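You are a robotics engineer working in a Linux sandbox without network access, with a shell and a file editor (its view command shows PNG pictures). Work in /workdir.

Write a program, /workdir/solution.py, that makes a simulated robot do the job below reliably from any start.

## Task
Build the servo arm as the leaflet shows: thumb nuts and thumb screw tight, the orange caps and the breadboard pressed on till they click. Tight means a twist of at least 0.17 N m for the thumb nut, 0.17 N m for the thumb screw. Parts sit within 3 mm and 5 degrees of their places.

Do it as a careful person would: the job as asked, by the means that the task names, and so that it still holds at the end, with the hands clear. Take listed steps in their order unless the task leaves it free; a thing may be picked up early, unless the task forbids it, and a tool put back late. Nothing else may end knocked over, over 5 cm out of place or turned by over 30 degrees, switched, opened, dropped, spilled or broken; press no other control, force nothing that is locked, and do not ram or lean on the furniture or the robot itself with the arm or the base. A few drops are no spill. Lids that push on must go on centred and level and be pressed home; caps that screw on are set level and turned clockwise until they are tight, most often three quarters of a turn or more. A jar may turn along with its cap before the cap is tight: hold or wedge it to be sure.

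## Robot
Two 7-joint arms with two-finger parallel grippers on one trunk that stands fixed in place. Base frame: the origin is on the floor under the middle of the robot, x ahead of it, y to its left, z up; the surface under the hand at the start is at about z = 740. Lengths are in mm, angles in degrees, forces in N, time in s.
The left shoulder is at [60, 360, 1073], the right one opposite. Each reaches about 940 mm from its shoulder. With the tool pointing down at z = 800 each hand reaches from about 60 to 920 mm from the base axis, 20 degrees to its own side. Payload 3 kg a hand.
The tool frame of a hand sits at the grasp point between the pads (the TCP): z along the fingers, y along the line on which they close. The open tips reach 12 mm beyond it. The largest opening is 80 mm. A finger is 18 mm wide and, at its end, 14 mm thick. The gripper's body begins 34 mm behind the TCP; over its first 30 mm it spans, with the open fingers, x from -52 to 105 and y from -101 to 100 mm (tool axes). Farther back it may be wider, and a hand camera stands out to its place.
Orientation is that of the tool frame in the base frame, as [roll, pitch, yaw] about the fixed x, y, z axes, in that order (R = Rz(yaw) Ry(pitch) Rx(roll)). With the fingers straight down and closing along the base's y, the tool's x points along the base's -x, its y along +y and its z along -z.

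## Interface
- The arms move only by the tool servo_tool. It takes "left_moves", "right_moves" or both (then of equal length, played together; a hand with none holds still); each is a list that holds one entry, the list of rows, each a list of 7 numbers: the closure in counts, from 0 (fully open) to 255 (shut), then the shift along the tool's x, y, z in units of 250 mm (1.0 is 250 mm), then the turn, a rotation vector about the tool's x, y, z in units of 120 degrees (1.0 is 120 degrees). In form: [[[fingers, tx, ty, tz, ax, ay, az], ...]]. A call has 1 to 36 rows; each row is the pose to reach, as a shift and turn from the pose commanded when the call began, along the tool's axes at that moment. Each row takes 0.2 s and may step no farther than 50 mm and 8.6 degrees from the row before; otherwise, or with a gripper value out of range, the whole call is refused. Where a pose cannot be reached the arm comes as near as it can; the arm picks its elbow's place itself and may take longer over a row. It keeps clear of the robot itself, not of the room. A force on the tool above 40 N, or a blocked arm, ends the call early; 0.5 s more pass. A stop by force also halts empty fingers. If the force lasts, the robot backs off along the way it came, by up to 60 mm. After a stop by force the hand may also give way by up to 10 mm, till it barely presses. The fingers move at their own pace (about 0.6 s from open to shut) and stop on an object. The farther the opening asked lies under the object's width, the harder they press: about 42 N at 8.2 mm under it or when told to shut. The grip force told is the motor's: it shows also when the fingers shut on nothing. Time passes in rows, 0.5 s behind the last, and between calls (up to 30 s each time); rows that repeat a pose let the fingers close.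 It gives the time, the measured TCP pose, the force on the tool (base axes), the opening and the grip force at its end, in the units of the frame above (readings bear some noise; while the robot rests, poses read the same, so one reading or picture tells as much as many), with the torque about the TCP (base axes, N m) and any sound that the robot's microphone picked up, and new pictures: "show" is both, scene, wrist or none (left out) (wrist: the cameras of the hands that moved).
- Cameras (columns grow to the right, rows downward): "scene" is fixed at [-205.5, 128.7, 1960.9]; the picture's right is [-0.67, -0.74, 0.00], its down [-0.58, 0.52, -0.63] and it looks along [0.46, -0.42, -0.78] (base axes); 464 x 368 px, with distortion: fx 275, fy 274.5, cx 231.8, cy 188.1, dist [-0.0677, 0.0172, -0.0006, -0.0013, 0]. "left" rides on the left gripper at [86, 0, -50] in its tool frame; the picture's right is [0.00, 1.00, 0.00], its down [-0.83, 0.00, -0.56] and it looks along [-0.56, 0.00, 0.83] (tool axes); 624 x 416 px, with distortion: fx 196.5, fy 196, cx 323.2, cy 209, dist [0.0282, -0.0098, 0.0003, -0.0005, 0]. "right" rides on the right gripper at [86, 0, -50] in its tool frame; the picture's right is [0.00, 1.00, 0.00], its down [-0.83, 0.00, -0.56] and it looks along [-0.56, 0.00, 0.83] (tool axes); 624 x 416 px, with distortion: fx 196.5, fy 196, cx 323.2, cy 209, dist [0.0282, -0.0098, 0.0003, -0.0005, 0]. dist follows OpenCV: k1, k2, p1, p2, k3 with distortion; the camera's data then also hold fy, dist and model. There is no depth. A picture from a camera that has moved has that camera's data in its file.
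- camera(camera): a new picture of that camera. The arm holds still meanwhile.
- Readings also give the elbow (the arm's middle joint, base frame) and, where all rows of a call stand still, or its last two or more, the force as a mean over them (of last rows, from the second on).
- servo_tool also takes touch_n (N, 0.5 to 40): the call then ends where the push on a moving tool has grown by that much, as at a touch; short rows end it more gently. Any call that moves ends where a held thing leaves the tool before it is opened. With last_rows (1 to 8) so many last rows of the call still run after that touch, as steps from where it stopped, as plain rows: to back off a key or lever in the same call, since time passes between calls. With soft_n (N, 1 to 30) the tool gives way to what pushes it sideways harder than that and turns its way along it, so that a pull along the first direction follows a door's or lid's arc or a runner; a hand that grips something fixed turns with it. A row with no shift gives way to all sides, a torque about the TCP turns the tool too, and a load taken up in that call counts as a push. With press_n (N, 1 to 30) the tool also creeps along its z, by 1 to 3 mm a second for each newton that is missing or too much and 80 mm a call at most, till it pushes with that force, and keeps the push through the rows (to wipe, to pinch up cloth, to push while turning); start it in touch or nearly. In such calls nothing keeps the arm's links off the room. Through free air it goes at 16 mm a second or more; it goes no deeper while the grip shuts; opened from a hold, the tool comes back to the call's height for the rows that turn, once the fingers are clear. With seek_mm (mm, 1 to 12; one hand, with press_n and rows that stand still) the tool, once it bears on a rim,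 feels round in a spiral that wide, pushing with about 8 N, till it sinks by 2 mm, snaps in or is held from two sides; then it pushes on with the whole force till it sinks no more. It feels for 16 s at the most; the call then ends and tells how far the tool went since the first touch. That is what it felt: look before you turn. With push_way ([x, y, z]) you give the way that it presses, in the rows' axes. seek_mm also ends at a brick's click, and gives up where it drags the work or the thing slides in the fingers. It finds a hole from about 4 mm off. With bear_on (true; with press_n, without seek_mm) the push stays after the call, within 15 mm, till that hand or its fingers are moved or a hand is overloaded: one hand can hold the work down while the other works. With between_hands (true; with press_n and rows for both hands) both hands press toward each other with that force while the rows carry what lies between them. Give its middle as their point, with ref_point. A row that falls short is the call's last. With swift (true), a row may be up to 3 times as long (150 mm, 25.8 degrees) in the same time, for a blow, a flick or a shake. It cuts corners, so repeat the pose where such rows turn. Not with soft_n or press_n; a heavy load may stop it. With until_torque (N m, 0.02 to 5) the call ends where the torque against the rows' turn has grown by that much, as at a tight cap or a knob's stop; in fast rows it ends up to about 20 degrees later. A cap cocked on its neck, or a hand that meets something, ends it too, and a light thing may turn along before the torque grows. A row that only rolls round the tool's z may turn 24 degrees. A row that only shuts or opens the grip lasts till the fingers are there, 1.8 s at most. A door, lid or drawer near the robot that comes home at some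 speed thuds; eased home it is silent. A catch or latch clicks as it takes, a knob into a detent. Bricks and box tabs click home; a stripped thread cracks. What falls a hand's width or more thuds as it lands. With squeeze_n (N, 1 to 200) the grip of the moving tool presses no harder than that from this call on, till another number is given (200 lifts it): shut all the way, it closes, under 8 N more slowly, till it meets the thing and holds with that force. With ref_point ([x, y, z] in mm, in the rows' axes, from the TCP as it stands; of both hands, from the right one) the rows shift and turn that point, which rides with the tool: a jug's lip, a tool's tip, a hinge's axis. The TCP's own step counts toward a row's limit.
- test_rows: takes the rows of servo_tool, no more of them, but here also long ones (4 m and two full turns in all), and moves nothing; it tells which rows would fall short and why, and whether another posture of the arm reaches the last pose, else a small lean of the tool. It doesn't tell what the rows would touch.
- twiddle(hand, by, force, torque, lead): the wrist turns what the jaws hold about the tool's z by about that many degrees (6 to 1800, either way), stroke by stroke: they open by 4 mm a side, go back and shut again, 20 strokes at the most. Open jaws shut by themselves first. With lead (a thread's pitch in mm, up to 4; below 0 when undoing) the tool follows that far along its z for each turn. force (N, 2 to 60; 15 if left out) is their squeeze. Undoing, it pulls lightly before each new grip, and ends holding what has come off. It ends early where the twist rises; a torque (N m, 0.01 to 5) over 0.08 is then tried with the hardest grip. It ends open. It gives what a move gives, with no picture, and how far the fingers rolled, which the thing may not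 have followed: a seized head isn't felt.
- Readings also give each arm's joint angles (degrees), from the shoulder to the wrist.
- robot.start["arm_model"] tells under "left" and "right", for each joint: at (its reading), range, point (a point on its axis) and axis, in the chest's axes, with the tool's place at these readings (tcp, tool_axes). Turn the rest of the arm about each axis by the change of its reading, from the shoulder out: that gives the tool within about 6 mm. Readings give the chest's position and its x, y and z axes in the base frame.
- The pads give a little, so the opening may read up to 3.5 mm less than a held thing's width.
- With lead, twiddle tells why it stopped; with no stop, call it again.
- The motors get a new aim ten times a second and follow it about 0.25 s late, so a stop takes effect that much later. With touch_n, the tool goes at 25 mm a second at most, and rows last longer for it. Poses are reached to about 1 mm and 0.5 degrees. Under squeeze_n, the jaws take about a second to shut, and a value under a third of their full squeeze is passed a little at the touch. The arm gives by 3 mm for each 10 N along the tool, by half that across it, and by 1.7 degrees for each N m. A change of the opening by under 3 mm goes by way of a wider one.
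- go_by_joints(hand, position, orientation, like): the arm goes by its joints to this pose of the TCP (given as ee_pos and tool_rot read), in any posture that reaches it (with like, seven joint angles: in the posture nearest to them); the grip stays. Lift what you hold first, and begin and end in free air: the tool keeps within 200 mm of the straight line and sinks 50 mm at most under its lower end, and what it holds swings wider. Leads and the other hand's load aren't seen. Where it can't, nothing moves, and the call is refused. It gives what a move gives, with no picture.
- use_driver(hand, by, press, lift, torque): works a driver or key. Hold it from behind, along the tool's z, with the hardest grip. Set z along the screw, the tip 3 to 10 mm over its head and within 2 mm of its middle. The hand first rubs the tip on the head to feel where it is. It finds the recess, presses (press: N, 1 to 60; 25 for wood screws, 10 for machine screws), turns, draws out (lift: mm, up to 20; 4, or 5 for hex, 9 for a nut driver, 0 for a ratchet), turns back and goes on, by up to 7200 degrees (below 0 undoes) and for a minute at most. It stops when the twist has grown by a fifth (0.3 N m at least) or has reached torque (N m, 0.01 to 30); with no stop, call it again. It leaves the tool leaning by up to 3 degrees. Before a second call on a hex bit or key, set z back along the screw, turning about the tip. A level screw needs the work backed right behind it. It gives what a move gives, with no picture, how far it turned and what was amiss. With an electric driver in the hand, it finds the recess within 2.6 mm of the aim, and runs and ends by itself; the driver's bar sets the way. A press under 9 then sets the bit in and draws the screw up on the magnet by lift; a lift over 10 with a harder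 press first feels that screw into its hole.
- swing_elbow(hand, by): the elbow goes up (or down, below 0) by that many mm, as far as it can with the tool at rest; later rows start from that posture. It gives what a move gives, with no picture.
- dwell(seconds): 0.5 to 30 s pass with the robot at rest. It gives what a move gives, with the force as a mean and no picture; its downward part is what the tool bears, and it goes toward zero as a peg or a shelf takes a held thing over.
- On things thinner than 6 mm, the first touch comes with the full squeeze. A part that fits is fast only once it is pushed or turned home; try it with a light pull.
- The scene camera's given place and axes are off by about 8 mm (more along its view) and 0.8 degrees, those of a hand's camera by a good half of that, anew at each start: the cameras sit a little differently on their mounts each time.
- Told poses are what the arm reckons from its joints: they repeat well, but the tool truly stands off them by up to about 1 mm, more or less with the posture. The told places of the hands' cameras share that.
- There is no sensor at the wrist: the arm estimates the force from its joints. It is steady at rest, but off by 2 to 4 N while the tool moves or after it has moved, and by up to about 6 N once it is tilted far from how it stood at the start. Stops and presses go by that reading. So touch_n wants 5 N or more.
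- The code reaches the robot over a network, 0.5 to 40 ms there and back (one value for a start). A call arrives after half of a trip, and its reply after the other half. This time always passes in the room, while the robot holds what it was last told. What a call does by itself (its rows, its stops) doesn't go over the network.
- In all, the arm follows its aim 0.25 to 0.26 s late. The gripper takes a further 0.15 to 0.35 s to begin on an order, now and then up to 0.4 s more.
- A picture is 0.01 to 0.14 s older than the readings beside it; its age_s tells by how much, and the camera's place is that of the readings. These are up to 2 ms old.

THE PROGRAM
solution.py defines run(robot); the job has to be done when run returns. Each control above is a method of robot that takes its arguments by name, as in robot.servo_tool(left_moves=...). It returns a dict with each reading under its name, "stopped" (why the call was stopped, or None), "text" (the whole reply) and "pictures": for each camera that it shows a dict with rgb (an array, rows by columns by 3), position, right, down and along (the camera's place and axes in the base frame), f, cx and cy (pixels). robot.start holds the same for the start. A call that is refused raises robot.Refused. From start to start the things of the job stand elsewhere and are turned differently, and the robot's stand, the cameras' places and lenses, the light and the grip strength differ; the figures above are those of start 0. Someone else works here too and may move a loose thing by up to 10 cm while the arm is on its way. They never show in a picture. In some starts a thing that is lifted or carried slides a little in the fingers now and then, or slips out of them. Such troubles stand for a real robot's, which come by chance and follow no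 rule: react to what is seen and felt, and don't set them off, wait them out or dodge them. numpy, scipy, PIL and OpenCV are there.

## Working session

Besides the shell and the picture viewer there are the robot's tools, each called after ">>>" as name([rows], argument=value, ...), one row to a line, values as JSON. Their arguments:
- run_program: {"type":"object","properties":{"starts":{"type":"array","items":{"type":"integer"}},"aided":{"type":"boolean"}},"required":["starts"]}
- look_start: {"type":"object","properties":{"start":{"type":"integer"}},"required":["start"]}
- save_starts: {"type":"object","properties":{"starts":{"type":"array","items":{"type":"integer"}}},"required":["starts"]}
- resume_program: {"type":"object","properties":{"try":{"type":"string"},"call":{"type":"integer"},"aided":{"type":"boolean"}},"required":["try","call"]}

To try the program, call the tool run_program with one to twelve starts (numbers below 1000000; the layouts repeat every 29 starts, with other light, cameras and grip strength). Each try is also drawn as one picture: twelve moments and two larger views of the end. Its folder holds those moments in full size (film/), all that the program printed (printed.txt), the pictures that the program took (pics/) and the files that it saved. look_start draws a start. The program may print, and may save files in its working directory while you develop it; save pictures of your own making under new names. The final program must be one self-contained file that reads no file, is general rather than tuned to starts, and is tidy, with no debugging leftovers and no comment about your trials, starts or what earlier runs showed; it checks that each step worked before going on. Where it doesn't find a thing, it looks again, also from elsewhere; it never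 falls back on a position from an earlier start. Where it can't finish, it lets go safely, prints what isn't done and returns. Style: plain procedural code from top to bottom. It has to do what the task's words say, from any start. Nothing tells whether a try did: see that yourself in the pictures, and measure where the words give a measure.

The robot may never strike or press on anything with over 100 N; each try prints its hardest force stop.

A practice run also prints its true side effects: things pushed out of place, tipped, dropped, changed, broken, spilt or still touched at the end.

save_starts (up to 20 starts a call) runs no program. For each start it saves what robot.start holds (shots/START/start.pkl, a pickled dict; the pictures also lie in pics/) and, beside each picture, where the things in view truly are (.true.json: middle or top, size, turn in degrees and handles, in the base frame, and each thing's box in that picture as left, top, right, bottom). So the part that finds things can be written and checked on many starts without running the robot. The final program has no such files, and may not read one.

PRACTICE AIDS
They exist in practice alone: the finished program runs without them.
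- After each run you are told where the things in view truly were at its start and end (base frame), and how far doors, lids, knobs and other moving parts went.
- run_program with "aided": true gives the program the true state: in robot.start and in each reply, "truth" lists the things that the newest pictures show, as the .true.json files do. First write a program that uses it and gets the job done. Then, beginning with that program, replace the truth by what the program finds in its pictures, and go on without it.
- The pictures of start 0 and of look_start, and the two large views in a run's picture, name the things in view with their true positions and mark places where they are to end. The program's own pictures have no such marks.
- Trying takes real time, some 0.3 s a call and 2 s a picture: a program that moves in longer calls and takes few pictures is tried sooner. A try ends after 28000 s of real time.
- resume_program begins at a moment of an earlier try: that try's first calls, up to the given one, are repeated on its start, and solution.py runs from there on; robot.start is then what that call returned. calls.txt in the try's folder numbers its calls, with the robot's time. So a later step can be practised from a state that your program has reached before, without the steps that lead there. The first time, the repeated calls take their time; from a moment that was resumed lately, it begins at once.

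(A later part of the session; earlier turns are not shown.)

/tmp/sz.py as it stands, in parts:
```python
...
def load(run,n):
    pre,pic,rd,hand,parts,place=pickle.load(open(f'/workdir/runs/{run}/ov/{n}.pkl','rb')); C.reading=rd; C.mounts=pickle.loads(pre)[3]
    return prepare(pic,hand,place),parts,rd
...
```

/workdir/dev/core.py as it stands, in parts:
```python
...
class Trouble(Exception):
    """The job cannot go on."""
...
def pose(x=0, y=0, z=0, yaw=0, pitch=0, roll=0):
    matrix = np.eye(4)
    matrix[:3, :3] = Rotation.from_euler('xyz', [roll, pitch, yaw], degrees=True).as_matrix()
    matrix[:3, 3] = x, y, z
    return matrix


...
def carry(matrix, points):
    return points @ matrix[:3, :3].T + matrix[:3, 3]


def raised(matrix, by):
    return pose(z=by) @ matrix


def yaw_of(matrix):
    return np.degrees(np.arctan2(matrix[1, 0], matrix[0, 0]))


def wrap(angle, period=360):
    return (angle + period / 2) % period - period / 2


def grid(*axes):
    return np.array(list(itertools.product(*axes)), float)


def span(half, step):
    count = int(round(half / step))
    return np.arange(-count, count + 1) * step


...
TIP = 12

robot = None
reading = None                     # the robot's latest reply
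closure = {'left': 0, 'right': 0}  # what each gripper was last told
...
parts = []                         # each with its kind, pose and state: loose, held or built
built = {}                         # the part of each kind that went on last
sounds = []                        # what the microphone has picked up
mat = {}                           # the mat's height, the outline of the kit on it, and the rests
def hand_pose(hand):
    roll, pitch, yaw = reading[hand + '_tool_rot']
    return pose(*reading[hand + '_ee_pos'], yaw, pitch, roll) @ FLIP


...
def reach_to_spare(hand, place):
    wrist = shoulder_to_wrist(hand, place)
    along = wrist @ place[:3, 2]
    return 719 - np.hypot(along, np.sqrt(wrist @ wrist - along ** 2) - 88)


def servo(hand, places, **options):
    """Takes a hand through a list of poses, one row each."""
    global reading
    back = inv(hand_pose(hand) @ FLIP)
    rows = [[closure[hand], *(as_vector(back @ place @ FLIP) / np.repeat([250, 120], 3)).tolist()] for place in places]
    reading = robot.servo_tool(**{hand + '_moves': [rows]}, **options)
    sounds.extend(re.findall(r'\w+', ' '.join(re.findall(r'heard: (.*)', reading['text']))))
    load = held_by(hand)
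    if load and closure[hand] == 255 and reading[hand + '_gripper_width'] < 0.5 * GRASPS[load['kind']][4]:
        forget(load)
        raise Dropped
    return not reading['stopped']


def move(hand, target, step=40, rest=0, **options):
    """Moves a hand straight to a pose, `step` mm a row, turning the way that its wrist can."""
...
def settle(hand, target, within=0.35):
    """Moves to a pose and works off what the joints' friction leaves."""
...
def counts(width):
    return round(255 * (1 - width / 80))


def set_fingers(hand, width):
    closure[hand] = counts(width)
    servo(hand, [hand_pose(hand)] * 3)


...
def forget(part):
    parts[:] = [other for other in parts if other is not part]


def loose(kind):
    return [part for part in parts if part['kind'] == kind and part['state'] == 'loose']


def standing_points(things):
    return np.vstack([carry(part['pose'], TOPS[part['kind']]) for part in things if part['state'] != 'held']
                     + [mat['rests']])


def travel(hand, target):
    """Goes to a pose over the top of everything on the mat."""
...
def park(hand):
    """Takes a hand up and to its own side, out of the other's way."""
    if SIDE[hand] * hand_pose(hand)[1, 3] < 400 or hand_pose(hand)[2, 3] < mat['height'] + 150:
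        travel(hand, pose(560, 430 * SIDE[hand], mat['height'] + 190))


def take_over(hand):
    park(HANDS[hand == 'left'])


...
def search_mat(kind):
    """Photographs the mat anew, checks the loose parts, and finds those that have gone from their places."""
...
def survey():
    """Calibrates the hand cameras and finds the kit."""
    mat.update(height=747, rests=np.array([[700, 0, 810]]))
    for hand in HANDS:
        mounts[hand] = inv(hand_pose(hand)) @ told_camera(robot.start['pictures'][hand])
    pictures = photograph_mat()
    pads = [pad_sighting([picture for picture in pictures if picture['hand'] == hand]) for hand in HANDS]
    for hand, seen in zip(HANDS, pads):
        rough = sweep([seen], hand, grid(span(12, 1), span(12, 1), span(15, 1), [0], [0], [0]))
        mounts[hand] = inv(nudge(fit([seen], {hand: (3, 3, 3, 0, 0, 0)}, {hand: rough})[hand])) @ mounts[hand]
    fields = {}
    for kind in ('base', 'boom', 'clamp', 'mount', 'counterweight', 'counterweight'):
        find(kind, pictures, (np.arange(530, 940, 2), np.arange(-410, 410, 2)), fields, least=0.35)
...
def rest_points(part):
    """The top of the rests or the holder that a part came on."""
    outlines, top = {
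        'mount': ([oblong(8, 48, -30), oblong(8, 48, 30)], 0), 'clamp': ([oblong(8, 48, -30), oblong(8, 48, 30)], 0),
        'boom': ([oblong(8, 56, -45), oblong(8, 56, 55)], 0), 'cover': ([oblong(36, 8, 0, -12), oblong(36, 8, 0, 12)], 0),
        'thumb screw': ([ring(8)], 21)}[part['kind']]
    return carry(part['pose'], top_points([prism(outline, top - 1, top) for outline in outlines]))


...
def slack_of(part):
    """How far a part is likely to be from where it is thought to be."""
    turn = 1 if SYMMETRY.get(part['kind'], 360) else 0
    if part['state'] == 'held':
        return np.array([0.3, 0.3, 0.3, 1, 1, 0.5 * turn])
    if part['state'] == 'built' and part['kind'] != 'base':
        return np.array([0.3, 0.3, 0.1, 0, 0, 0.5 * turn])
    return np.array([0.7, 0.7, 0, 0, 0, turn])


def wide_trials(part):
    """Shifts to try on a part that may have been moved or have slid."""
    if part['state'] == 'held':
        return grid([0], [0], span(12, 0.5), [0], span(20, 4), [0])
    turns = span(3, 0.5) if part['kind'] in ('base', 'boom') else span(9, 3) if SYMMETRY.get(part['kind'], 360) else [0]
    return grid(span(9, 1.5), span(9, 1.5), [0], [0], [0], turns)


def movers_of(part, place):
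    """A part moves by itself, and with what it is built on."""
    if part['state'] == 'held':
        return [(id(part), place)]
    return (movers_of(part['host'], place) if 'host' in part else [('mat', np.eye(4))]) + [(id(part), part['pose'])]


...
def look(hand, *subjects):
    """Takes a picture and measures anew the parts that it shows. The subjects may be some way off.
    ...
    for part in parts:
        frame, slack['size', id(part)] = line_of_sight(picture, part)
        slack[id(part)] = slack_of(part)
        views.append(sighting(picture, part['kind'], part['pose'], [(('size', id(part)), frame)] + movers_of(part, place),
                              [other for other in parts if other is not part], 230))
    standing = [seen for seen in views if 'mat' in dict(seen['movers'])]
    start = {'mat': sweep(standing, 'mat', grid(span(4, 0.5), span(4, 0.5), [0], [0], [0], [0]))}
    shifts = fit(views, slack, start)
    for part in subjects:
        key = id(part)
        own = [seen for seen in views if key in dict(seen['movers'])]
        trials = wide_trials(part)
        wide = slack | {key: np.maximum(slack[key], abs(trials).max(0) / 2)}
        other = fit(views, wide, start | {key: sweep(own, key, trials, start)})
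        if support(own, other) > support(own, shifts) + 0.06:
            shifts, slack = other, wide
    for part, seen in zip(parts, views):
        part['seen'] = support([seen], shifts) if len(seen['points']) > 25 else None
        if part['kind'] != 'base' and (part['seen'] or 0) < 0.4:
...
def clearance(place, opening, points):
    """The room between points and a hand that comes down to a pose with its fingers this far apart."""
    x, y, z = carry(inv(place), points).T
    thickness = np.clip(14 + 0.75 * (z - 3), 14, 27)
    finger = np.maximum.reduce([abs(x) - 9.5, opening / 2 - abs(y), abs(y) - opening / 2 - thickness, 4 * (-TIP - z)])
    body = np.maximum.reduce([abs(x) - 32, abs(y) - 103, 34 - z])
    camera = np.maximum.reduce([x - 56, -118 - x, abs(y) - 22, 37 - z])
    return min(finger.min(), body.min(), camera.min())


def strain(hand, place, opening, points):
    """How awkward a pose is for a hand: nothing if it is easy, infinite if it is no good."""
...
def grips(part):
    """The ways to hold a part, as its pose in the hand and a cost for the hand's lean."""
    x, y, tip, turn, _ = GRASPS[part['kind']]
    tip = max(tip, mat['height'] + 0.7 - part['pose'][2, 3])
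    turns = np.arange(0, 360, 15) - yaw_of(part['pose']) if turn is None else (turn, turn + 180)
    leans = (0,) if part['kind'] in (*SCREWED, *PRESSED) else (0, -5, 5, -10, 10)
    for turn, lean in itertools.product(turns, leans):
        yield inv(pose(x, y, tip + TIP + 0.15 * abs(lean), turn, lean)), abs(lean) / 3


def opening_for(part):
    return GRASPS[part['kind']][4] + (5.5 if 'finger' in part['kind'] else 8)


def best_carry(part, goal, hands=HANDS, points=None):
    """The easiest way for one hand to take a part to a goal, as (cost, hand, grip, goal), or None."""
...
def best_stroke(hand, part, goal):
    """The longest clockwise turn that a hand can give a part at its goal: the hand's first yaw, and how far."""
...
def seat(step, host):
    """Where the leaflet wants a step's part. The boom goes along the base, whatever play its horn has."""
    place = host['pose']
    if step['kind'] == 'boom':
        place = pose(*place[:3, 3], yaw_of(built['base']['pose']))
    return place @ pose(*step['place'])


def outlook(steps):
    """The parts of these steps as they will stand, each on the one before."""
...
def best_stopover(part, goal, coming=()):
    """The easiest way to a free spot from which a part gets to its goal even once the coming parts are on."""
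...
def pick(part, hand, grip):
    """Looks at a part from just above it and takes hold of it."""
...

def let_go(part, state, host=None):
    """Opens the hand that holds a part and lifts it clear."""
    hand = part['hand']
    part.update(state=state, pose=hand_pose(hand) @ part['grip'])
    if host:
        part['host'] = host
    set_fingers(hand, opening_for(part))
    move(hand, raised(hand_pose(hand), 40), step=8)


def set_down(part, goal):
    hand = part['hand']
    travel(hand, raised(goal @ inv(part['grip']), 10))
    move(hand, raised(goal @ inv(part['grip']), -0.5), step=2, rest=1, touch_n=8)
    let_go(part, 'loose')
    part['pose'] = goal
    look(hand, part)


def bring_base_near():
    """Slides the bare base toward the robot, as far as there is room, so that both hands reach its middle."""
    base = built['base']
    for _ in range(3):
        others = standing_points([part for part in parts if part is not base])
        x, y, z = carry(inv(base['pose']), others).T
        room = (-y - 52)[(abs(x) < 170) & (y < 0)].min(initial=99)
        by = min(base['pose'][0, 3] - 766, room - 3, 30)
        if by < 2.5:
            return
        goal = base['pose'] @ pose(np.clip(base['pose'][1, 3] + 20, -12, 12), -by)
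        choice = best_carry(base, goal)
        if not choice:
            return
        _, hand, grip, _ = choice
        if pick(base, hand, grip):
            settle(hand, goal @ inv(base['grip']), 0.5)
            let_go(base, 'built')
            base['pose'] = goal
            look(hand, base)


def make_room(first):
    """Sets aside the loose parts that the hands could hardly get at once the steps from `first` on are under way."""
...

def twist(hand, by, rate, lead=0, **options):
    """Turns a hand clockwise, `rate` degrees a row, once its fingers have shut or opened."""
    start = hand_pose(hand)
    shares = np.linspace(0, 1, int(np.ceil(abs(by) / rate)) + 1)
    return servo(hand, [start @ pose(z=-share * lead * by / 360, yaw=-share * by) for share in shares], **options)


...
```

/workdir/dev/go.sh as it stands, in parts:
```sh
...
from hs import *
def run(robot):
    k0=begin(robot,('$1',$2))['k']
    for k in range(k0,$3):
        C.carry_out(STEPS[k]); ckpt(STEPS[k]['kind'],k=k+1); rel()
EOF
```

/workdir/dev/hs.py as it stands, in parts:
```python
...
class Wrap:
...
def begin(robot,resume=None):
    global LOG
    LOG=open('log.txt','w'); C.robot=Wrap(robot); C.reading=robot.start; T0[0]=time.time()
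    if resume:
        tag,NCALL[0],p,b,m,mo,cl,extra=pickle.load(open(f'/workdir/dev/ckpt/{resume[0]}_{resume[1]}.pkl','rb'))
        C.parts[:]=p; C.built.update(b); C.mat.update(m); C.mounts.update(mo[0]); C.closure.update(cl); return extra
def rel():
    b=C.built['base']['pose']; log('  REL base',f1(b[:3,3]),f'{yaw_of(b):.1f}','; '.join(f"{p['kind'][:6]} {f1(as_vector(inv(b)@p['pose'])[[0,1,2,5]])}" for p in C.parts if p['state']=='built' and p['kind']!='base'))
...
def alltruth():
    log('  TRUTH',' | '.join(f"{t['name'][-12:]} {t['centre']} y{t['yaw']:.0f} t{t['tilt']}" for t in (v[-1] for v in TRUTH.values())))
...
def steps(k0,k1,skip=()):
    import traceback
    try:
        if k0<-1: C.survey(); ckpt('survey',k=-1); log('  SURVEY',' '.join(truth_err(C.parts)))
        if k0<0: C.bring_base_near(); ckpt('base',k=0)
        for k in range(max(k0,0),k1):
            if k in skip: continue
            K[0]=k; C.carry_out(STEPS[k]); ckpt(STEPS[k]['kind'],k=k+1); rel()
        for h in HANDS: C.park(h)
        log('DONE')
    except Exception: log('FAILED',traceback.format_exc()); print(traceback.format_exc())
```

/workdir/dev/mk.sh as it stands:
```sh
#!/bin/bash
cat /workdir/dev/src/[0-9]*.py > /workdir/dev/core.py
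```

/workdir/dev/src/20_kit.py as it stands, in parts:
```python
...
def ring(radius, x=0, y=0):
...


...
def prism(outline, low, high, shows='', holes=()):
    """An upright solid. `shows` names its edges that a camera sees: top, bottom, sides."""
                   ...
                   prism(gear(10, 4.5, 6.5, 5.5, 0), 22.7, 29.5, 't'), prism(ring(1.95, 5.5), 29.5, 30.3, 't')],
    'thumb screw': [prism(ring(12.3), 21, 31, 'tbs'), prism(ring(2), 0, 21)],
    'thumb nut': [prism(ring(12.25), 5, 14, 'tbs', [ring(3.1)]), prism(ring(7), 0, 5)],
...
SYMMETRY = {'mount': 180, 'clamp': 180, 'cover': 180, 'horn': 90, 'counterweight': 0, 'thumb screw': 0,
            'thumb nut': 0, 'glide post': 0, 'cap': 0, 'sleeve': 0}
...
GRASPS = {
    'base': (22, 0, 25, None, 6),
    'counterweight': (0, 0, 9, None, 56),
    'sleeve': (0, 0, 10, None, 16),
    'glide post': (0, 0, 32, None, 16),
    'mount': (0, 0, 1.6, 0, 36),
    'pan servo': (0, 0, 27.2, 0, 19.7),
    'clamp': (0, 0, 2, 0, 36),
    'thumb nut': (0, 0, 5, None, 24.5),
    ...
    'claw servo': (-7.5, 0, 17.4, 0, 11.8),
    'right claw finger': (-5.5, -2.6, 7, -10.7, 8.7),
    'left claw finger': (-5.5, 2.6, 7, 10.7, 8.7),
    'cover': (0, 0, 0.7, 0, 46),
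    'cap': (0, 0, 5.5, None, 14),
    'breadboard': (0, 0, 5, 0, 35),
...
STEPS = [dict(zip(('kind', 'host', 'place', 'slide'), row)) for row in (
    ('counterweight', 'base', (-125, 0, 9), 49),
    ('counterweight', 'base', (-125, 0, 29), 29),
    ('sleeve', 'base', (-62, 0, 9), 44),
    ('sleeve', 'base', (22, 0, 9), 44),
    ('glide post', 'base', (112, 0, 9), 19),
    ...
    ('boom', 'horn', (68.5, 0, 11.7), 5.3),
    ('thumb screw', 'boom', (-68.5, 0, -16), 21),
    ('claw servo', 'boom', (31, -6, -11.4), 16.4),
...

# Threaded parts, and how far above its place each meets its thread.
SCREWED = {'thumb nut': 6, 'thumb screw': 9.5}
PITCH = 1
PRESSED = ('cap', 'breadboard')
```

```bash
cd /workdir/dev && python - <<'EOF'
import re
def sub(f,a,b,n=1):
    s=open('src/'+f).read(); assert s.count(a)>=1,(f,a); 
    if n==1: assert s.count(a)==1,(f,a,s.count(a))
    open('src/'+f,'w').write(s.replace(a,b))
K='20_kit.py'
sub(K,"[prism(ring(12.3), 21, 31, 'tbs'), prism(ring(2), 0, 21)]","[prism(ring(12.3), 21, 31, 'tbs'), prism(ring(7), 16, 21), prism(ring(2), 0, 16)]")
sub(K,"(-68.5, 0, -16), 21)","(-68.5, 0, -11), 16)")
sub(K,"""# Threaded parts, and how far above its place each meets its thread.
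SCREWED = {'thumb nut': 6, 'thumb screw': 9.5}
PITCH = 1
PRESSED = ('cap', 'breadboard')
""","""# Threaded parts: how far above its place each meets its thread, and the thread's pitch.
THREAD = {'thumb nut': 6, 'thumb screw': 4.5}
PITCH = {'thumb nut': 1, 'thumb screw': 0.7}
PRESSED = ('cap', 'breadboard')
# Parts that can swing once they are on: the pivot, and how far they are likely to go.
SWINGS = {'boom': (-68.5, 0, 0.7), 'right claw finger': (-34.4, 1.15, 3), 'left claw finger': (-34.4, -1.15, 3)}
""")
sub(K,"'mount': (0, 0, 1.6, 0, 36)","'mount': (0, 0, 1.4, 0, 36)")
sub(K,"'clamp': (0, 0, 2, 0, 36)","'clamp': (0, 0, 2.6, 0, 36)")
sub(K,"(-5.5, -2.6, 7, -10.7, 8.7)","(-5, -2.7, 8.5, -10.7, 8.7)")
sub(K,"(-5.5, 2.6, 7, 10.7, 8.7)","(-5, 2.7, 8.5, 10.7, 8.7)")
sub(K,"'cap': (0, 0, 5.5, None, 14)","'cap': (0, 0, 6.3, None, 14)")
M='25_move.py'
sub(M,"robot = None\n","machine = None\n")
sub(M,"reading = robot.servo_tool(","reading = machine.servo_tool(")
sub(M,"""    if load and closure[hand] == 255 and reading[hand + '_gripper_width'] < 0.5 * GRASPS[load['kind']][4]:
""","""    if load and closure[hand] == 255 and reading[hand + '_gripper_width'] < 0.5 * GRASPS[load['kind']][4]:
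""")
F='40_find.py'
sub(F,"robot.start['pictures']","machine.start['pictures']")
sub(F,"([ring(8)], 21)","([ring(8)], 16)")
L='50_look.py'
sub(L,"""        return np.array([0.3, 0.3, 0.1, 0, 0, 0.5 * turn])
""","""        return np.array([0.3, 0.3, 0.1, 0, 0, SWINGS.get(part['kind'], [0.5 * turn])[-1]])
""")
sub(L,'''    """Shifts to try on a part that may have been moved or have slid."""
    if part['state'] == 'held':
        return grid([0], [0], span(12, 0.5), [0], span(20, 4), [0])
    turns = span(3, 0.5) if part['kind'] in ('base', 'boom') else span(9, 3) if SYMMETRY.get(part['kind'], 360) else [0]
    return grid(span(9, 1.5), span(9, 1.5), [0], [0], [0], turns)
''','''    """Shifts to try on a part that may have been moved, or have slid or swung."""
    kind = part['kind']
    if part['state'] == 'held':
        return grid([0], [0], span(12, 0.5), [0], span(20, 4) if SYMMETRY.get(kind, 360) else [0], [0])
    if part['state'] == 'built' and kind in SWINGS:
        return grid([0], [0], [0], [0], [0], SWINGS[kind][2] * span(6, 0.25))
    ways = span(2, 1) if 'host' in part else span(9, 1.5)
    turns = span(3, 0.5) if kind in ('base', 'boom') else span(9, 3) if SYMMETRY.get(kind, 360) else [0]
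    return grid(ways, ways, [0], [0], [0], turns)
''')
sub(L,'''    return (movers_of(part['host'], place) if 'host' in part else [('mat', np.eye(4))]) + [(id(part), part['pose'])]
''','''    if 'host' not in part:
        return [('mat', np.eye(4)), (id(part), part['pose'])]
    return movers_of(part['host'], place) + [(id(part), part['pose'] @ pose(*SWINGS.get(part['kind'], (0, 0))[:2]))]
''')
sub(L,'''    for part in subjects:
        key = id(part)
''','''    for key, part in {id(part): part for part in subjects}.items():
''')
P='60_plan.py'
sub(P,"abs(y) - opening / 2 - thickness, 4 * (-TIP - z)])","abs(y) - opening / 2 - thickness,\n                                2 + 2.5 * (-TIP - z)])")
sub(P,'''    """The ways to hold a part, as its pose in the hand and a cost for the hand's lean."""''','''    """The ways to hold a part, as its pose in the hand and a cost for leaning or being off the middle."""''')
sub(P,'''    leans = (0,) if part['kind'] in (*SCREWED, *PRESSED) else (0, -5, 5, -10, 10)
    for turn, lean in itertools.product(turns, leans):
        yield inv(pose(x, y, tip + TIP + 0.15 * abs(lean), turn, lean)), abs(lean) / 3
''','''    leans = (0,) if part['kind'] in (*THREAD, *PRESSED) else (0, -5, 5, -10, 10)
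    shifts = (0, -8, 8, -16, 16) if part['kind'] in ('mount', 'clamp') else (0,)
    for turn, lean, shift in itertools.product(turns, leans, shifts):
        yield inv(pose(x + shift, y, tip + TIP + 0.15 * abs(lean), turn, lean)), abs(lean) / 3 + abs(shift) / 8
''')
W='70_work.py'
s=open('src/'+W).read()
a=s.index('def set_down'); b=s.index('def bring_base_near')
s=s[:a]+'''def set_down(part, goal):
    hand = part['hand']
    travel(hand, raised(goal @ inv(part['grip']), 22))
    move(hand, raised(goal @ inv(part['grip']), -0.5), step=3, rest=1, touch_n=8)
    let_go(part, 'loose')
    part['pose'] = goal
    look(hand, part)


'''+s[b:]
a=s.index('def twist(')
s=s[:a]+'''# ------------------------------------------------------------------ fitting

def twist(part, by, rate, **options):
    """Turns the hand on a nut or screw clockwise along its thread, once the fingers have shut or opened."""
    start = hand_pose(part['hand'])
    turns = np.linspace(0, by, int(np.ceil(abs(by) / rate)) + 1)
    servo(part['hand'], [start @ pose(z=-PITCH[part['kind']] * turn / 360, yaw=-turn) for turn in turns], **options)


def thread_catches(part, sweep):
    """Gives a nut or screw its first turn, then tries it with a light pull."""
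    hand = part['hand']
    twist(part, sweep, 16)
    low = hand_pose(hand)[2, 3]
    move(hand, raised(hand_pose(hand), 5), step=2.6, rest=1)
    return hand_pose(hand)[2, 3] < low + 1.5


def twist_rises(part, by, rate, torque):
    """Turns a nut or screw with a fresh grip, and goes back open. Tells whether the twist grew by `torque`."""
    hand = part['hand']
    start = yaw_of(hand_pose(hand))
    closure[hand] = 255
    twist(part, by, rate, until_torque=torque)
    rose = 'torque' in (reading['stopped'] or '')
    closure[hand] = counts(opening_for(part))
    twist(part, wrap(yaw_of(hand_pose(hand)) - start + 130) - 130, 24)
    return rose


def tighten(part, place, sweep):
    """Runs a caught nut or screw down till the twist rises, and slowly tries that three more times."""
    kind, hand = part['kind'], part['hand']
    closure[hand] = counts(opening_for(part))
    twist(part, -sweep, 24)
    settle(hand, place)
    for _ in range(int((THREAD[kind] / PITCH[kind] + 6) * 360 / sweep)):
        if all(twist_rises(part, *stroke) for stroke in ((sweep, 24, 0.2), (40, 4, 0.27), (16, 4, 0.2), (16, 4, 0.2))):
            return
    let_go(part, 'built')
    raise Trouble('the ' + kind + ' does not get tight')


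def clicked():
    return [sound for sound in sounds if sound in ('snap', 'click', 'pop')][-1:] in (['snap'], ['click'])


def insert(part, step, spin):
    """Lines a held part up over its place and slides it on; where it bears on a rim, it feels for the way in."""
    kind, hand, host, slide = part['kind'], part['hand'], built[step['host']], step['slide']
    if kind in THREAD:
        yaw, sweep = best_stroke(hand, part, seat(step, host))
        spin = yaw + yaw_of(part['grip']) - yaw_of(seat(step, host))

    def aim(height):
        return raised(seat(step, host) @ pose(yaw=spin) @ inv(part['grip']), height)

    def height():
        return hand_pose(hand)[2, 3] - aim(0)[2, 3]

    def sink_to(level, **options):
        move(hand, raised(hand_pose(hand), level - height()), **options)

    travel(hand, aim(slide + 30))
    look(hand, built['base'], host, part)
    sounds.clear()
    for attempt in range(4):
        move(hand, aim(slide + 8), step=8)
        look(hand, built['base'], host, part)
        settle(hand, aim(slide + 2))
        sink_to(slide - 3, step=1.7, rest=1)
        if attempt and height() > slide - 1.7:
            servo(hand, [hand_pose(hand)] * 2, press_n=8, seek_mm=3)
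        if height() < slide - 1.7 and kind in PRESSED:
            for push in (8, 13, 18, 24):
                sink_to(-3 - push / 1.6, step=1.5, touch_n=push)
                if clicked():
                    return True
        elif height() < slide - 1.7 and kind in THREAD:
            sink_to(THREAD[kind] - 1.8, step=5, touch_n=10)
            if height() < THREAD[kind] + 1.5 and thread_catches(part, sweep):
                tighten(part, pose(*carry(seat(step, host), np.array([0, 0, GRASPS[kind][2] + TIP + 0.5])), yaw), sweep)
                return True
        elif height() < slide - 1.7:
            sink_to(-0.6, step=5, rest=1, touch_n=10)
            if height() < 1.6:
                return True
        sink_to(slide + 6, step=8)
    return False


def seen_in_place(part):
    """Looks whether a part that was let go is where it should be; in doubt, once more from another side."""
    hand = part['hand']
    for shift in (None, pose(-12, 0, 12, 20)):
        if shift is not None:
            move(hand, hand_pose(hand) @ shift)
        look(hand, built['base'], part['host'], part)
        if (part['seen'] or 0) > 0.25:
            return True
    return False


def try_step(step):
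    """Brings a step one carry nearer to its end, and tells whether it is done."""
    kind, host = step['kind'], built[step['host']]
    if not loose(kind):
        search_mat(kind)
    options = [(best_carry(part, seat(step, host)), part) for part in loose(kind)]
    direct, part = min(options, key=lambda option: option[0][0] if option[0] else np.inf)
    choice = direct or best_stopover(part, seat(step, host))
    if not choice:
        raise Trouble('cannot get at the ' + kind)
    _, hand, grip, goal = choice
    if not pick(part, hand, grip):
        search_mat(kind)
        return False
    origin = part['pose']
    if not direct or not insert(part, step, yaw_of(goal) - yaw_of(seat(step, host))):
        set_down(part, origin if direct else goal)
        return False
    let_go(part, 'built')
    part.update(host=host, pose=seat(step, host))
    if not seen_in_place(part):
        forget(part)
        return False
    built[kind] = part
    return True


def carry_out(step):
    for _ in range(8):
        try:
            if step['kind'] == 'boom':
                make_room(STEPS.index(step))
            if try_step(step):
                return
        except Dropped:
            search_mat(step['kind'])
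    raise Trouble('cannot get the ' + step['kind'] + ' to its place')


def pinch(hand, place, width):
    """Closes the fingers to a width at a pose, which centres what lies between them."""
    closure[hand] = counts(width + 30)
    move(hand, raised(place, 35), step=10, rest=1)
    if move(hand, raised(place, 2), step=5, touch_n=10):
        settle(hand, place, 0.25)
        for opening in (width + 10, width + 4, width, width + 12):
            set_fingers(hand, opening)
    move(hand, raised(hand_pose(hand), 35), step=10)


def true_up():
    """Pinches the boom into line with the base, and the claw shut, where they have swung."""
    base, boom, claw = built['base'], built['boom'], (built['right claw finger'], built['left claw finger'])
    _, hand, turn = min((strain(hand, boom['pose'] @ pose(10, 0, 10, turn), 60, mat['rests']), hand, turn)
                        for hand in HANDS for turn in (0, 180))
    take_over(hand)
    for _ in range(6):
        closure[hand] = 0
        travel(hand, boom['pose'] @ pose(90, 0, 75, turn))
        look(hand, base, boom, *claw)
        line = inv(base['pose']) @ boom['pose']
        if abs(carry(line, np.array([88, 0, 0]))[1]) > 1.6:
            pinch(hand, base['pose'] @ pose(line[0, 3] + 10, 0, line[2, 3] + TIP - 2, turn), 40)
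        elif max(abs(wrap(yaw_of(finger['pose']) - yaw_of(boom['pose']))) for finger in claw) > 2:
            pinch(hand, boom['pose'] @ pose(127, 0, 10 + TIP, turn), 17.5)
        else:
            return
    raise Trouble('cannot line up the boom and the claw')
'''
s=s.replace('''def let_go(part, state, host=None):''','''def let_go(part, state):''').replace('''    if host:
        part['host'] = host
''','')
open('src/'+W,'w').write(s)
open('src/80_run.py','w').write('''

def run(robot):
    global machine, reading
    machine, reading = robot, robot.start
    pending = list(STEPS)
    try:
        survey()
        bring_base_near()
        while pending:
            carry_out(pending[0])
            pending.pop(0)
        true_up()
        print('The servo arm is built.')
    except (Trouble, robot.Refused) as trouble:
        print('Stopped:', trouble)
        print('Not fitted:', ', '.join(step['kind'] for step in pending) or 'nothing')
    for hand in HANDS:
        park(hand)
''')
h=open('hs.py').read()
h=h.replace("C.robot=Wrap(robot)","C.machine=Wrap(robot)").replace("        for h in HANDS: C.park(h)\n","        if k1==20: C.true_up(); rel()\n        for h in HANDS: C.park(h)\n        alltruth()\n")
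open('hs.py','w').write(h)
f=open('fake.py').read().replace('C.robot','C.machine'); open('fake.py','w').write(f)
EOF
bash mk.sh; grep -n "SCREWED" core.py
cat > plantest.py <<'EOF'
import sys,time; sys.path.insert(0,'/workdir/dev')
from dv import *
import glob,copy
def show(tag,part,ch):
    if not ch: return f'{part["kind"]} NONE!!!'
    c,h,g,goal=ch; pts=standing_points([o for o in C.parts if o is not part]); o=[]
    if not V: return f"{tag}:{c:.0f}{h[0]}"
    for pl in (part['pose']@inv(g),goal@inv(g)): o.append(f"({pl[0,3]:.0f},{pl[1,3]:.0f}) yaw {yaw_of(pl):.0f} spare {reach_to_spare(h,pl):.0f} room {clearance(pl,opening_for(part),pts):.1f}")
    return f"\n{tag} {part['kind']:18s}{c:5.1f} {h:5s} lean {np.degrees(np.arcsin(-inv(g)[2,0])):.0f} x {inv(g)[0,3]:.0f} "+' -> '.join(o)
V='-v' in sys.argv
for seed in [int(a) for a in sys.argv[1:] if a!='-v']:
    rng=np.random.default_rng(seed); F=sorted(glob.glob('/tmp/sv*.pkl'))
    p,b,m,mo=pickle.load(open(F[seed%len(F)],'rb')); C.parts[:]=p; C.built.clear(); C.built.update(b); C.mat.update(m); base=b['base']
    d=pose(rng.uniform(788,796)-base['pose'][0,3],rng.uniform(-33,-2)-base['pose'][1,3])
    for q in p: q['pose']=d@q['pose']
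    C.mat['rests']=carry(d,m['rests']); C.mat['kit']=m['kit']+d[:2,3].astype(np.float32)
    x,y,z=carry(inv(base['pose']),standing_points([q for q in p if q is not base])).T
    room=(-y-52)[(abs(x)<170)&(y<0)].min(); by=min(base['pose'][0,3]-766,room-3,30); t0=time.time(); O=[f"{seed} {base['pose'][:2,3].round()}"]
    goal=base['pose']@pose(np.clip(base['pose'][1, 3] + 20, -12, 12),-by); O+=[show(f'room {room:.1f}',base,best_carry(base,goal))]; base['pose']=goal@pose(rng.uniform(-1,1),rng.uniform(-1,1),0,rng.uniform(-1.5,1.5))
    for k,step in enumerate(STEPS):
        if step['kind']=='boom':
            for n in range(k+1,len(STEPS)):
                com=outlook(STEPS[k:n+1])
                for part in loose(STEPS[n]['kind']):
                    ch=best_carry(part,com[-1]['pose'],points=standing_points([o for o in p if o is not part]+com[:-1]))
                    if not ch or ch[0]>12:
                        ch=best_stopover(part,com[-1]['pose'],com[:-1]); O+=[show('aside '+part['kind'],part,ch)]
                        if ch: part['pose']=ch[3]
        for tr in range(2):
            g=seat(step,C.built[step['host']])
            ch,part=min(((best_carry(q,g),q) for q in loose(step['kind'])),key=lambda o:o[0][0] if o[0] else np.inf)
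            if ch: break
            ch=best_stopover(part,g); O+=[show('relay',part,ch)]
            if ch: part['pose']=ch[3]
        O+=[show(step['kind'][:5],part,ch)]
        if step['kind'] in THREAD and ch: O+=[f"sw{best_stroke(ch[1],part,g)[1]}"]
        part.update(pose=g,state='built'); C.built[part['kind']]=part
    print(*O,f'{time.time()-t0:.0f}s',flush=True)
EOF
nproc; python plantest.py 0 -v; for i in 1 2 3 4; do python plantest.py ${i}0 ${i}1 ${i}2 ${i}3 ${i}4 > /tmp/pt$i.txt & done; wait; cat /tmp/pt?.txt
```

```text
2
0 [793. -25.] 
room 24.1 base                1.7 right lean -5 x 22 (793,-47) yaw 60 spare 19 room 41.4 -> (772,-42) yaw 60 spare 36 room 29.2 
count counterweight       0.7 left  lean -0 x 0 (765,201) yaw -60 spare 77 room 6.0 -> (769,106) yaw -60 spare 48 room 6.0 
count counterweight       3.6 left  lean -10 x -0 (851,205) yaw -15 spare 26 room 8.5 -> (769,106) yaw -30 spare 82 room 18.3 
sleev sleeve              0.0 left  lean -0 x 0 (623,197) yaw -60 spare 212 room 15.2 -> (770,43) yaw -75 spare 24 room 9.0 
sleev sleeve              3.8 left  lean -10 x 0 (691,251) yaw -30 spare 187 room 15.5 -> (771,-41) yaw -45 spare 16 room 9.2 
relay glide post          4.7 left  lean -0 x 0 (768,267) yaw -60 spare 89 room 34.0 -> (654,204) yaw -60 spare 188 room 11.0 
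glide glide post          4.6 right lean -10 x 0 (654,204) yaw 30 spare 16 room 6.0 -> (773,-131) yaw 15 spare 88 room 38.9 
mount mount               8.3 left  lean -5 x 0 (693,60) yaw -90 spare 106 room 2.8 -> (771,1) yaw -89 spare 15 room 16.7 
pan s pan servo           5.1 left  lean -5 x -0 (692,175) yaw -98 spare 145 room 22.5 -> (771,1) yaw -89 spare 16 room 4.2 
clamp clamp               3.3 right lean -5 x -0 (693,-80) yaw 90 spare 114 room 5.5 -> (771,1) yaw 91 spare 14 room 7.0 
thumb thumb nut           0.0 left  lean -0 x 0 (621,90) yaw -75 spare 175 room 15.3 -> (770,43) yaw -75 spare 27 room 10.3 sw240 
thumb thumb nut           0.0 right lean -0 x -0 (625,146) yaw 90 spare 41 room 13.8 -> (771,-41) yaw 75 spare 25 room 10.2 sw115 
horn horn                1.7 right lean -0 x -0 (623,-183) yaw 90 spare 207 room 17.8 -> (771,-9) yaw 71 spare 12 room 8.5 
aside claw servo claw servo          5.9 right lean -10 x -8 (689,-177) yaw 100 spare 148 room 7.4 -> (639,-179) yaw 91 spare 201 room 21.4 
boom boom                0.1 right lean -0 x -15 (623,-28) yaw 90 spare 145 room 8.0 -> (772,-63) yaw 91 spare 34 room 13.8 
thumb thumb screw         1.0 right lean -0 x -0 (623,-245) yaw 60 spare 226 room 8.4 -> (771,-9) yaw 75 spare 14 room 18.7 sw240 
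claw  claw servo          2.2 right lean -0 x -8 (639,-179) yaw 91 spare 193 room 9.8 -> (766,-101) yaw 91 spare 54 room 4.5 
right right claw finger   0.1 right lean -0 x -5 (767,-264) yaw 79 spare 86 room 25.4 -> (757,-161) yaw 80 spare 81 room 17.2 
left  left claw finger    6.2 right lean -0 x -5 (835,-264) yaw 101 spare 20 room 26.1 -> (789,-160) yaw 102 spare 51 room 2.8 
cover cover               3.8 right lean -0 x 0 (698,-303) yaw 90 spare 158 room 11.0 -> (773,-131) yaw 91 spare 58 room 3.8 
cap cap                 0.2 right lean -0 x 0 (691,-243) yaw 30 spare 156 room 12.8 -> (761,-131) yaw 30 spare 70 room 7.7 
cap cap                 0.4 right lean -0 x 0 (623,-300) yaw 15 spare 231 room 19.0 -> (785,-131) yaw 15 spare 47 room 6.9 
bread breadboard          0.1 left  lean -0 x 0 (628,261) yaw -82 spare 220 room 72.7 -> (769,106) yaw -89 spare 52 room 14.5 4s
10 [796. -27.] room 24.1:2r count:0l count:4l sleev:0l sleev:4l relay:4l glide:4r mount:9l pan s:6l clamp:4r thumb:0l sw240 thumb:0r sw120 horn:2r aside claw servo:6r boom:0r thumb:2r sw240 claw :3r right:0r left :6r cover:4r cap:0r cap:0r bread:0l 8s
11 [789. -18.] room 24.2:2r count:1l count:2l sleev:0l sleev:3l relay:5l glide:5r mount:9l pan s:4l clamp:3r thumb:0l sw240 thumb:0r sw120 horn:1r aside claw servo:6r boom:0r thumb:0r sw240 claw :2r right:0r left :6r cover:4r cap:0r cap:0r bread:0l 10s
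12 [790.  -4.] room 24.2:2r count:1l count:2l sleev:0l sleev:3l relay:4l glide:4r mount:10r pan s:3l clamp:3r thumb:0l sw240 thumb:0r sw115 horn:1r aside claw servo:8r boom:0r thumb:1r sw240 claw :2r right:0r left :7r cover:4r cap:0r cap:0r bread:0l 10s
13 [795.  -6.] room 24.2:3r count:1l count:4l sleev:0l sleev:4l relay:7l glide:7r mount:11r pan s:6l clamp:4r thumb:0l sw240 thumb:0r sw120 horn:2r aside claw servo:8r boom:0r thumb:2r sw240 claw :2r right:0r left :7r cover:4r cap:0r cap:0r bread:0l 11s
14 [795. -22.] room 24.2:2r count:1l count:4l sleev:0l sleev:5l relay:6l glide:6r mount:10r pan s:6l clamp:4r thumb:0l sw240 thumb:0r sw115 horn:2r aside claw servo:6r boom:0r thumb:2r sw240 claw :2r right:0r left :6r cover:4r cap:0r cap:0r bread:0l 10s
20 [790. -19.] room 24.2:2r count:1l count:2l sleev:0l sleev:4l relay:3l glide:3r mount:10r pan s:5l clamp:3r thumb:0l sw240 thumb:0r sw115 horn:1r aside claw servo:6r boom:0r thumb:1r sw240 claw :2r right:0r left :6r cover:4r cap:0r cap:0r bread:0l 9s
21 [794. -14.] room 24.2:2r count:1l count:4l sleev:0l sleev:4l relay:5l glide:5r mount:10r pan s:6l clamp:3r thumb:0l sw240 thumb:0r sw115 horn:2r aside claw servo:7r boom:0r thumb:1r sw240 claw :2r right:0r left :6r cover:4r cap:0r cap:0r bread:0l 10s
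22 [791. -27.] room 24.2:2r count:1l count:4l sleev:0l sleev:4l relay:4l glide:4r mount:8l pan s:5l clamp:3r thumb:0l sw240 thumb:0r sw120 horn:1r aside claw servo:6r boom:0r thumb:1r sw240 claw :2r right:0r left :6r cover:4r cap:0r cap:0r bread:0l 9s
23 [794. -13.] room 24.2:2r count:1l count:3l sleev:0l sleev:4l relay:4l glide:4r mount:10r pan s:5l clamp:3r thumb:0l sw240 thumb:0r sw115 horn:2r aside claw servo:7r boom:0r thumb:1r sw240 claw :2r right:0r left :6r cover:4r cap:0r cap:0r bread:0l 10s
24 [791. -20.] room 24.1:2r count:1l count:3l sleev:0l sleev:4l relay:5l glide:5r mount:10r pan s:5l clamp:3r thumb:0l sw240 thumb:0r sw115 horn:1r aside claw servo:6r boom:0r thumb:1r sw240 claw :2r right:0r left :6r cover:4r cap:0r cap:0r bread:0l 10s
30 [790. -20.] room 24.2:2r count:1l count:3l sleev:0l sleev:4l relay:5l glide:5r mount:10r pan s:4l clamp:3r thumb:0l sw240 thumb:0r sw115 horn:1r aside claw servo:6r boom:0r thumb:1r sw240 claw :2r right:0r left :6r cover:4r cap:0r cap:0r bread:0l 9s
31 [795. -31.] room 24.2:2r count:1l count:4l sleev:0l sleev:5l relay:5l glide:5r mount:9l pan s:6l clamp:4l thumb:0l sw240 thumb:0r sw115 horn:2r aside claw servo:6r boom:0r thumb:2r sw240 claw :2r right:0r left :6r cover:4r cap:0r cap:0r bread:0l 9s
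32 [789. -15.] room 24.1:2r count:1l count:2l sleev:0l sleev:4l relay:7l glide:7r mount:9l pan s:4l clamp:3r thumb:0l sw240 thumb:0r sw115 horn:1r aside claw servo:6r boom:0r thumb:0r sw240 claw :2r right:0r left :6r cover:4r cap:0r cap:0r bread:0l 10s
33 [792. -15.] room 24.2:2r count:1l count:3l sleev:0l sleev:4l relay:7l glide:7r mount:10r pan s:5l clamp:3r thumb:0l sw240 thumb:0r sw115 horn:1r aside claw servo:7r boom:0r thumb:1r sw240 claw :2r right:0r left :6r cover:4r cap:0r cap:0r bread:0l 10s
34 [788.  -6.] room 24.1:2r count:0l count:2l sleev:0l sleev:3l relay:8l glide:8r mount:10r pan s:3l clamp:3r thumb:0l sw240 thumb:0r sw120 horn:1r aside claw servo:8r boom:0r thumb:0r sw240 claw :2r right:0r left :6r cover:4r cap:0r cap:0r bread:0l 11s
40 [794. -12.] room 24.1:2r count:1l count:3l sleev:0l sleev:4l relay:4l glide:4r mount:10r pan s:6l clamp:3r thumb:0l sw240 thumb:0r sw115 horn:2r aside claw servo:7r boom:0r thumb:1r sw240 claw :2r right:0r left :6r cover:4r cap:0r cap:0r bread:0l 10s
41 [796.  -9.] room 24.2:3r count:1l count:4l sleev:0l sleev:5l relay:4l glide:4r mount:12r pan s:6l clamp:5r thumb:0l sw240 thumb:0r sw115 horn:2r aside claw servo:8r boom:0r thumb:3r sw240 claw :2r right:0r left :7r cover:4r cap:0r cap:0r bread:0l 10s
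42 [794. -19.] room 24.1:2r count:0l count:4l sleev:0l sleev:4l relay:6l glide:6r mount:11r pan s:7l clamp:4r thumb:0l sw240 thumb:0r sw115 horn:2r aside claw servo:6r boom:0r thumb:2r sw240 claw :2r right:0r left :6r cover:4r cap:0r cap:0r bread:0l 10s
43 [793. -32.] room 24.2:2r count:1l count:4l sleev:0l sleev:4l relay:4l glide:4r mount:8l pan s:6l clamp:3l thumb:0l sw240 thumb:0r sw115 horn:2r aside claw servo:6r boom:0r thumb:2r sw240 claw :2r right:0r left :6r cover:4r cap:0r cap:0r bread:0l 9s
44 [789. -25.] room 24.2:2r count:1l count:2l sleev:0l sleev:4l relay:2l glide:2r mount:7l pan s:5l clamp:3r thumb:0l sw240 thumb:0r sw120 horn:1r aside claw servo:6r boom:0r thumb:0r sw240 claw :2r right:0r left :6r cover:4r cap:0r cap:0r bread:0l 9s
```

```bash
cd /workdir/dev && sed -i "s/60, mat\['rests'\]), hand, turn)/60, standing_points(parts)), hand, turn)/" src/70_work.py && cat > go.sh <<'EOF'
#!/bin/bash
# go.sh [RUN CALL [KEND]] : write a dev stub
bash /workdir/dev/mk.sh
if [ -z "$1" ]; then B="begin(robot); steps(-2,20)"; else B="steps(begin(robot,('$1',$2))['k'],${3:-20})"; fi
cat > /workdir/solution.py <<EOT
import sys
sys.path.insert(0,'/workdir/dev')
from hs import *
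def run(robot):
    $B
EOT
EOF
bash go.sh 020_start0 293; cat ../solution.py
```

```text
import sys
sys.path.insert(0,'/workdir/dev')
from hs import *
def run(robot):
    steps(begin(robot,('020_start0',293))['k'],20)
```

>>> resume_program(try="020_start0", call=293, aided=true)

```text
start 0: the program ran to its end; ended at 661 s after 148 calls; force stops 1, the hardest at 40 N; side effects: none; picture: runs/024_start0/film.png
truly, at the start (base frame, mm): fibreboard arm base middle [790.0, -25.0, 778.0], turned -90.0 degrees; counterweight middle [762.0, 201.0, 759.0], turned -90.0 degrees; spacer sleeve middle [620.0, 197.0, 761.0], turned -90.0 degrees; counterweight middle [848.0, 205.0, 759.0], turned -90.0 degrees; spacer sleeve middle [688.0, 250.0, 761.0], turned -90.0 degrees; black servo mount middle [690.0, 60.0, 759.0], turned -90.0 degrees; pan servo middle [689.0, 175.0, 771.0], turned -98.0 degrees; silver servo clamp middle [690.0, -80.0, 761.0], turned -90.0 degrees; glide post middle [765.0, 267.0, 775.0], turned -90.0 degrees; servo horn middle [620.0, -183.0, 757.0], turned -70.0 degrees; arm boom middle [620.0, -44.0, 772.0], turned -90.0 degrees; claw servo middle [687.0, -185.0, 764.0], turned -80.0 degrees; left claw finger middle [828.0, -270.0, 756.0], turned -90.0 degrees; right claw finger middle [767.0, -270.0, 756.0], turned -90.0 degrees; claw cover middle [695.0, -303.0, 759.0], turned -90.0 degrees; thumb nut middle [618.0, 90.0, 756.0], turned -90.0 degrees
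truly, at the end (base frame, mm): fibreboard arm base middle [770.0, -21.0, 778.0], turned -90.0 degrees; counterweight middle [769.0, 104.0, 768.0], turned -90.0 degrees; counterweight middle [770.0, 104.0, 788.0], turned -105.0 degrees; black servo mount middle [769.0, 0.0, 784.0], turned -90.0 degrees; pan servo middle [618.0, -242.0, 793.0], turned 17.0 degrees; silver servo clamp middle [620.0, -241.0, 800.0], turned 18.0 degrees; glide post middle [770.0, -133.0, 784.0], turned -122.0 degrees; servo horn middle [634.0, -235.0, 814.0], turned 17.0 degrees; arm boom middle [701.0, -215.0, 805.0], turned 17.0 degrees; claw servo middle [637.0, -186.0, 764.0], turned -90.0 degrees; left claw finger middle [828.0, -270.0, 756.0], turned -90.0 degrees; right claw finger middle [767.0, -270.0, 756.0], turned -90.0 degrees; claw cover middle [695.0, -303.0, 759.0], turned -90.0 degrees; thumb nut middle [618.0, 90.0, 756.0], turned -90.0 degrees; thumb nut middle [622.0, 146.0, 756.0], turned -90.0 degrees; controller breadboard middle [625.0, 261.0, 763.0], turned -82.0 degrees
Traceback (most recent call last):
  File "/workdir/dev/hs.py", line 98, in steps
    K[0]=k; C.carry_out(STEPS[k]); ckpt(STEPS[k]['kind'],k=k+1); rel()
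            ~~~~~~~~~~~^^^^^^^^^^
  File "/workdir/dev/core.py", line 1200, in carry_out
    if try_step(step):
       ~~~~~~~~^^^^^^
  File "/workdir/dev/core.py", line 1180, in try_step
    search_mat(kind)
    ~~~~~~~~~~^^^^^^
  File "/workdir/dev/hs.py", line 86, in search_mat
    try: _search(kind)
         ~~~~~~~^^^^^^
  File "/workdir/dev/core.py", line 734, in search_mat
    raise Trouble('cannot find the ' + kind)
core.Trouble: cannot find the thumb screw
```

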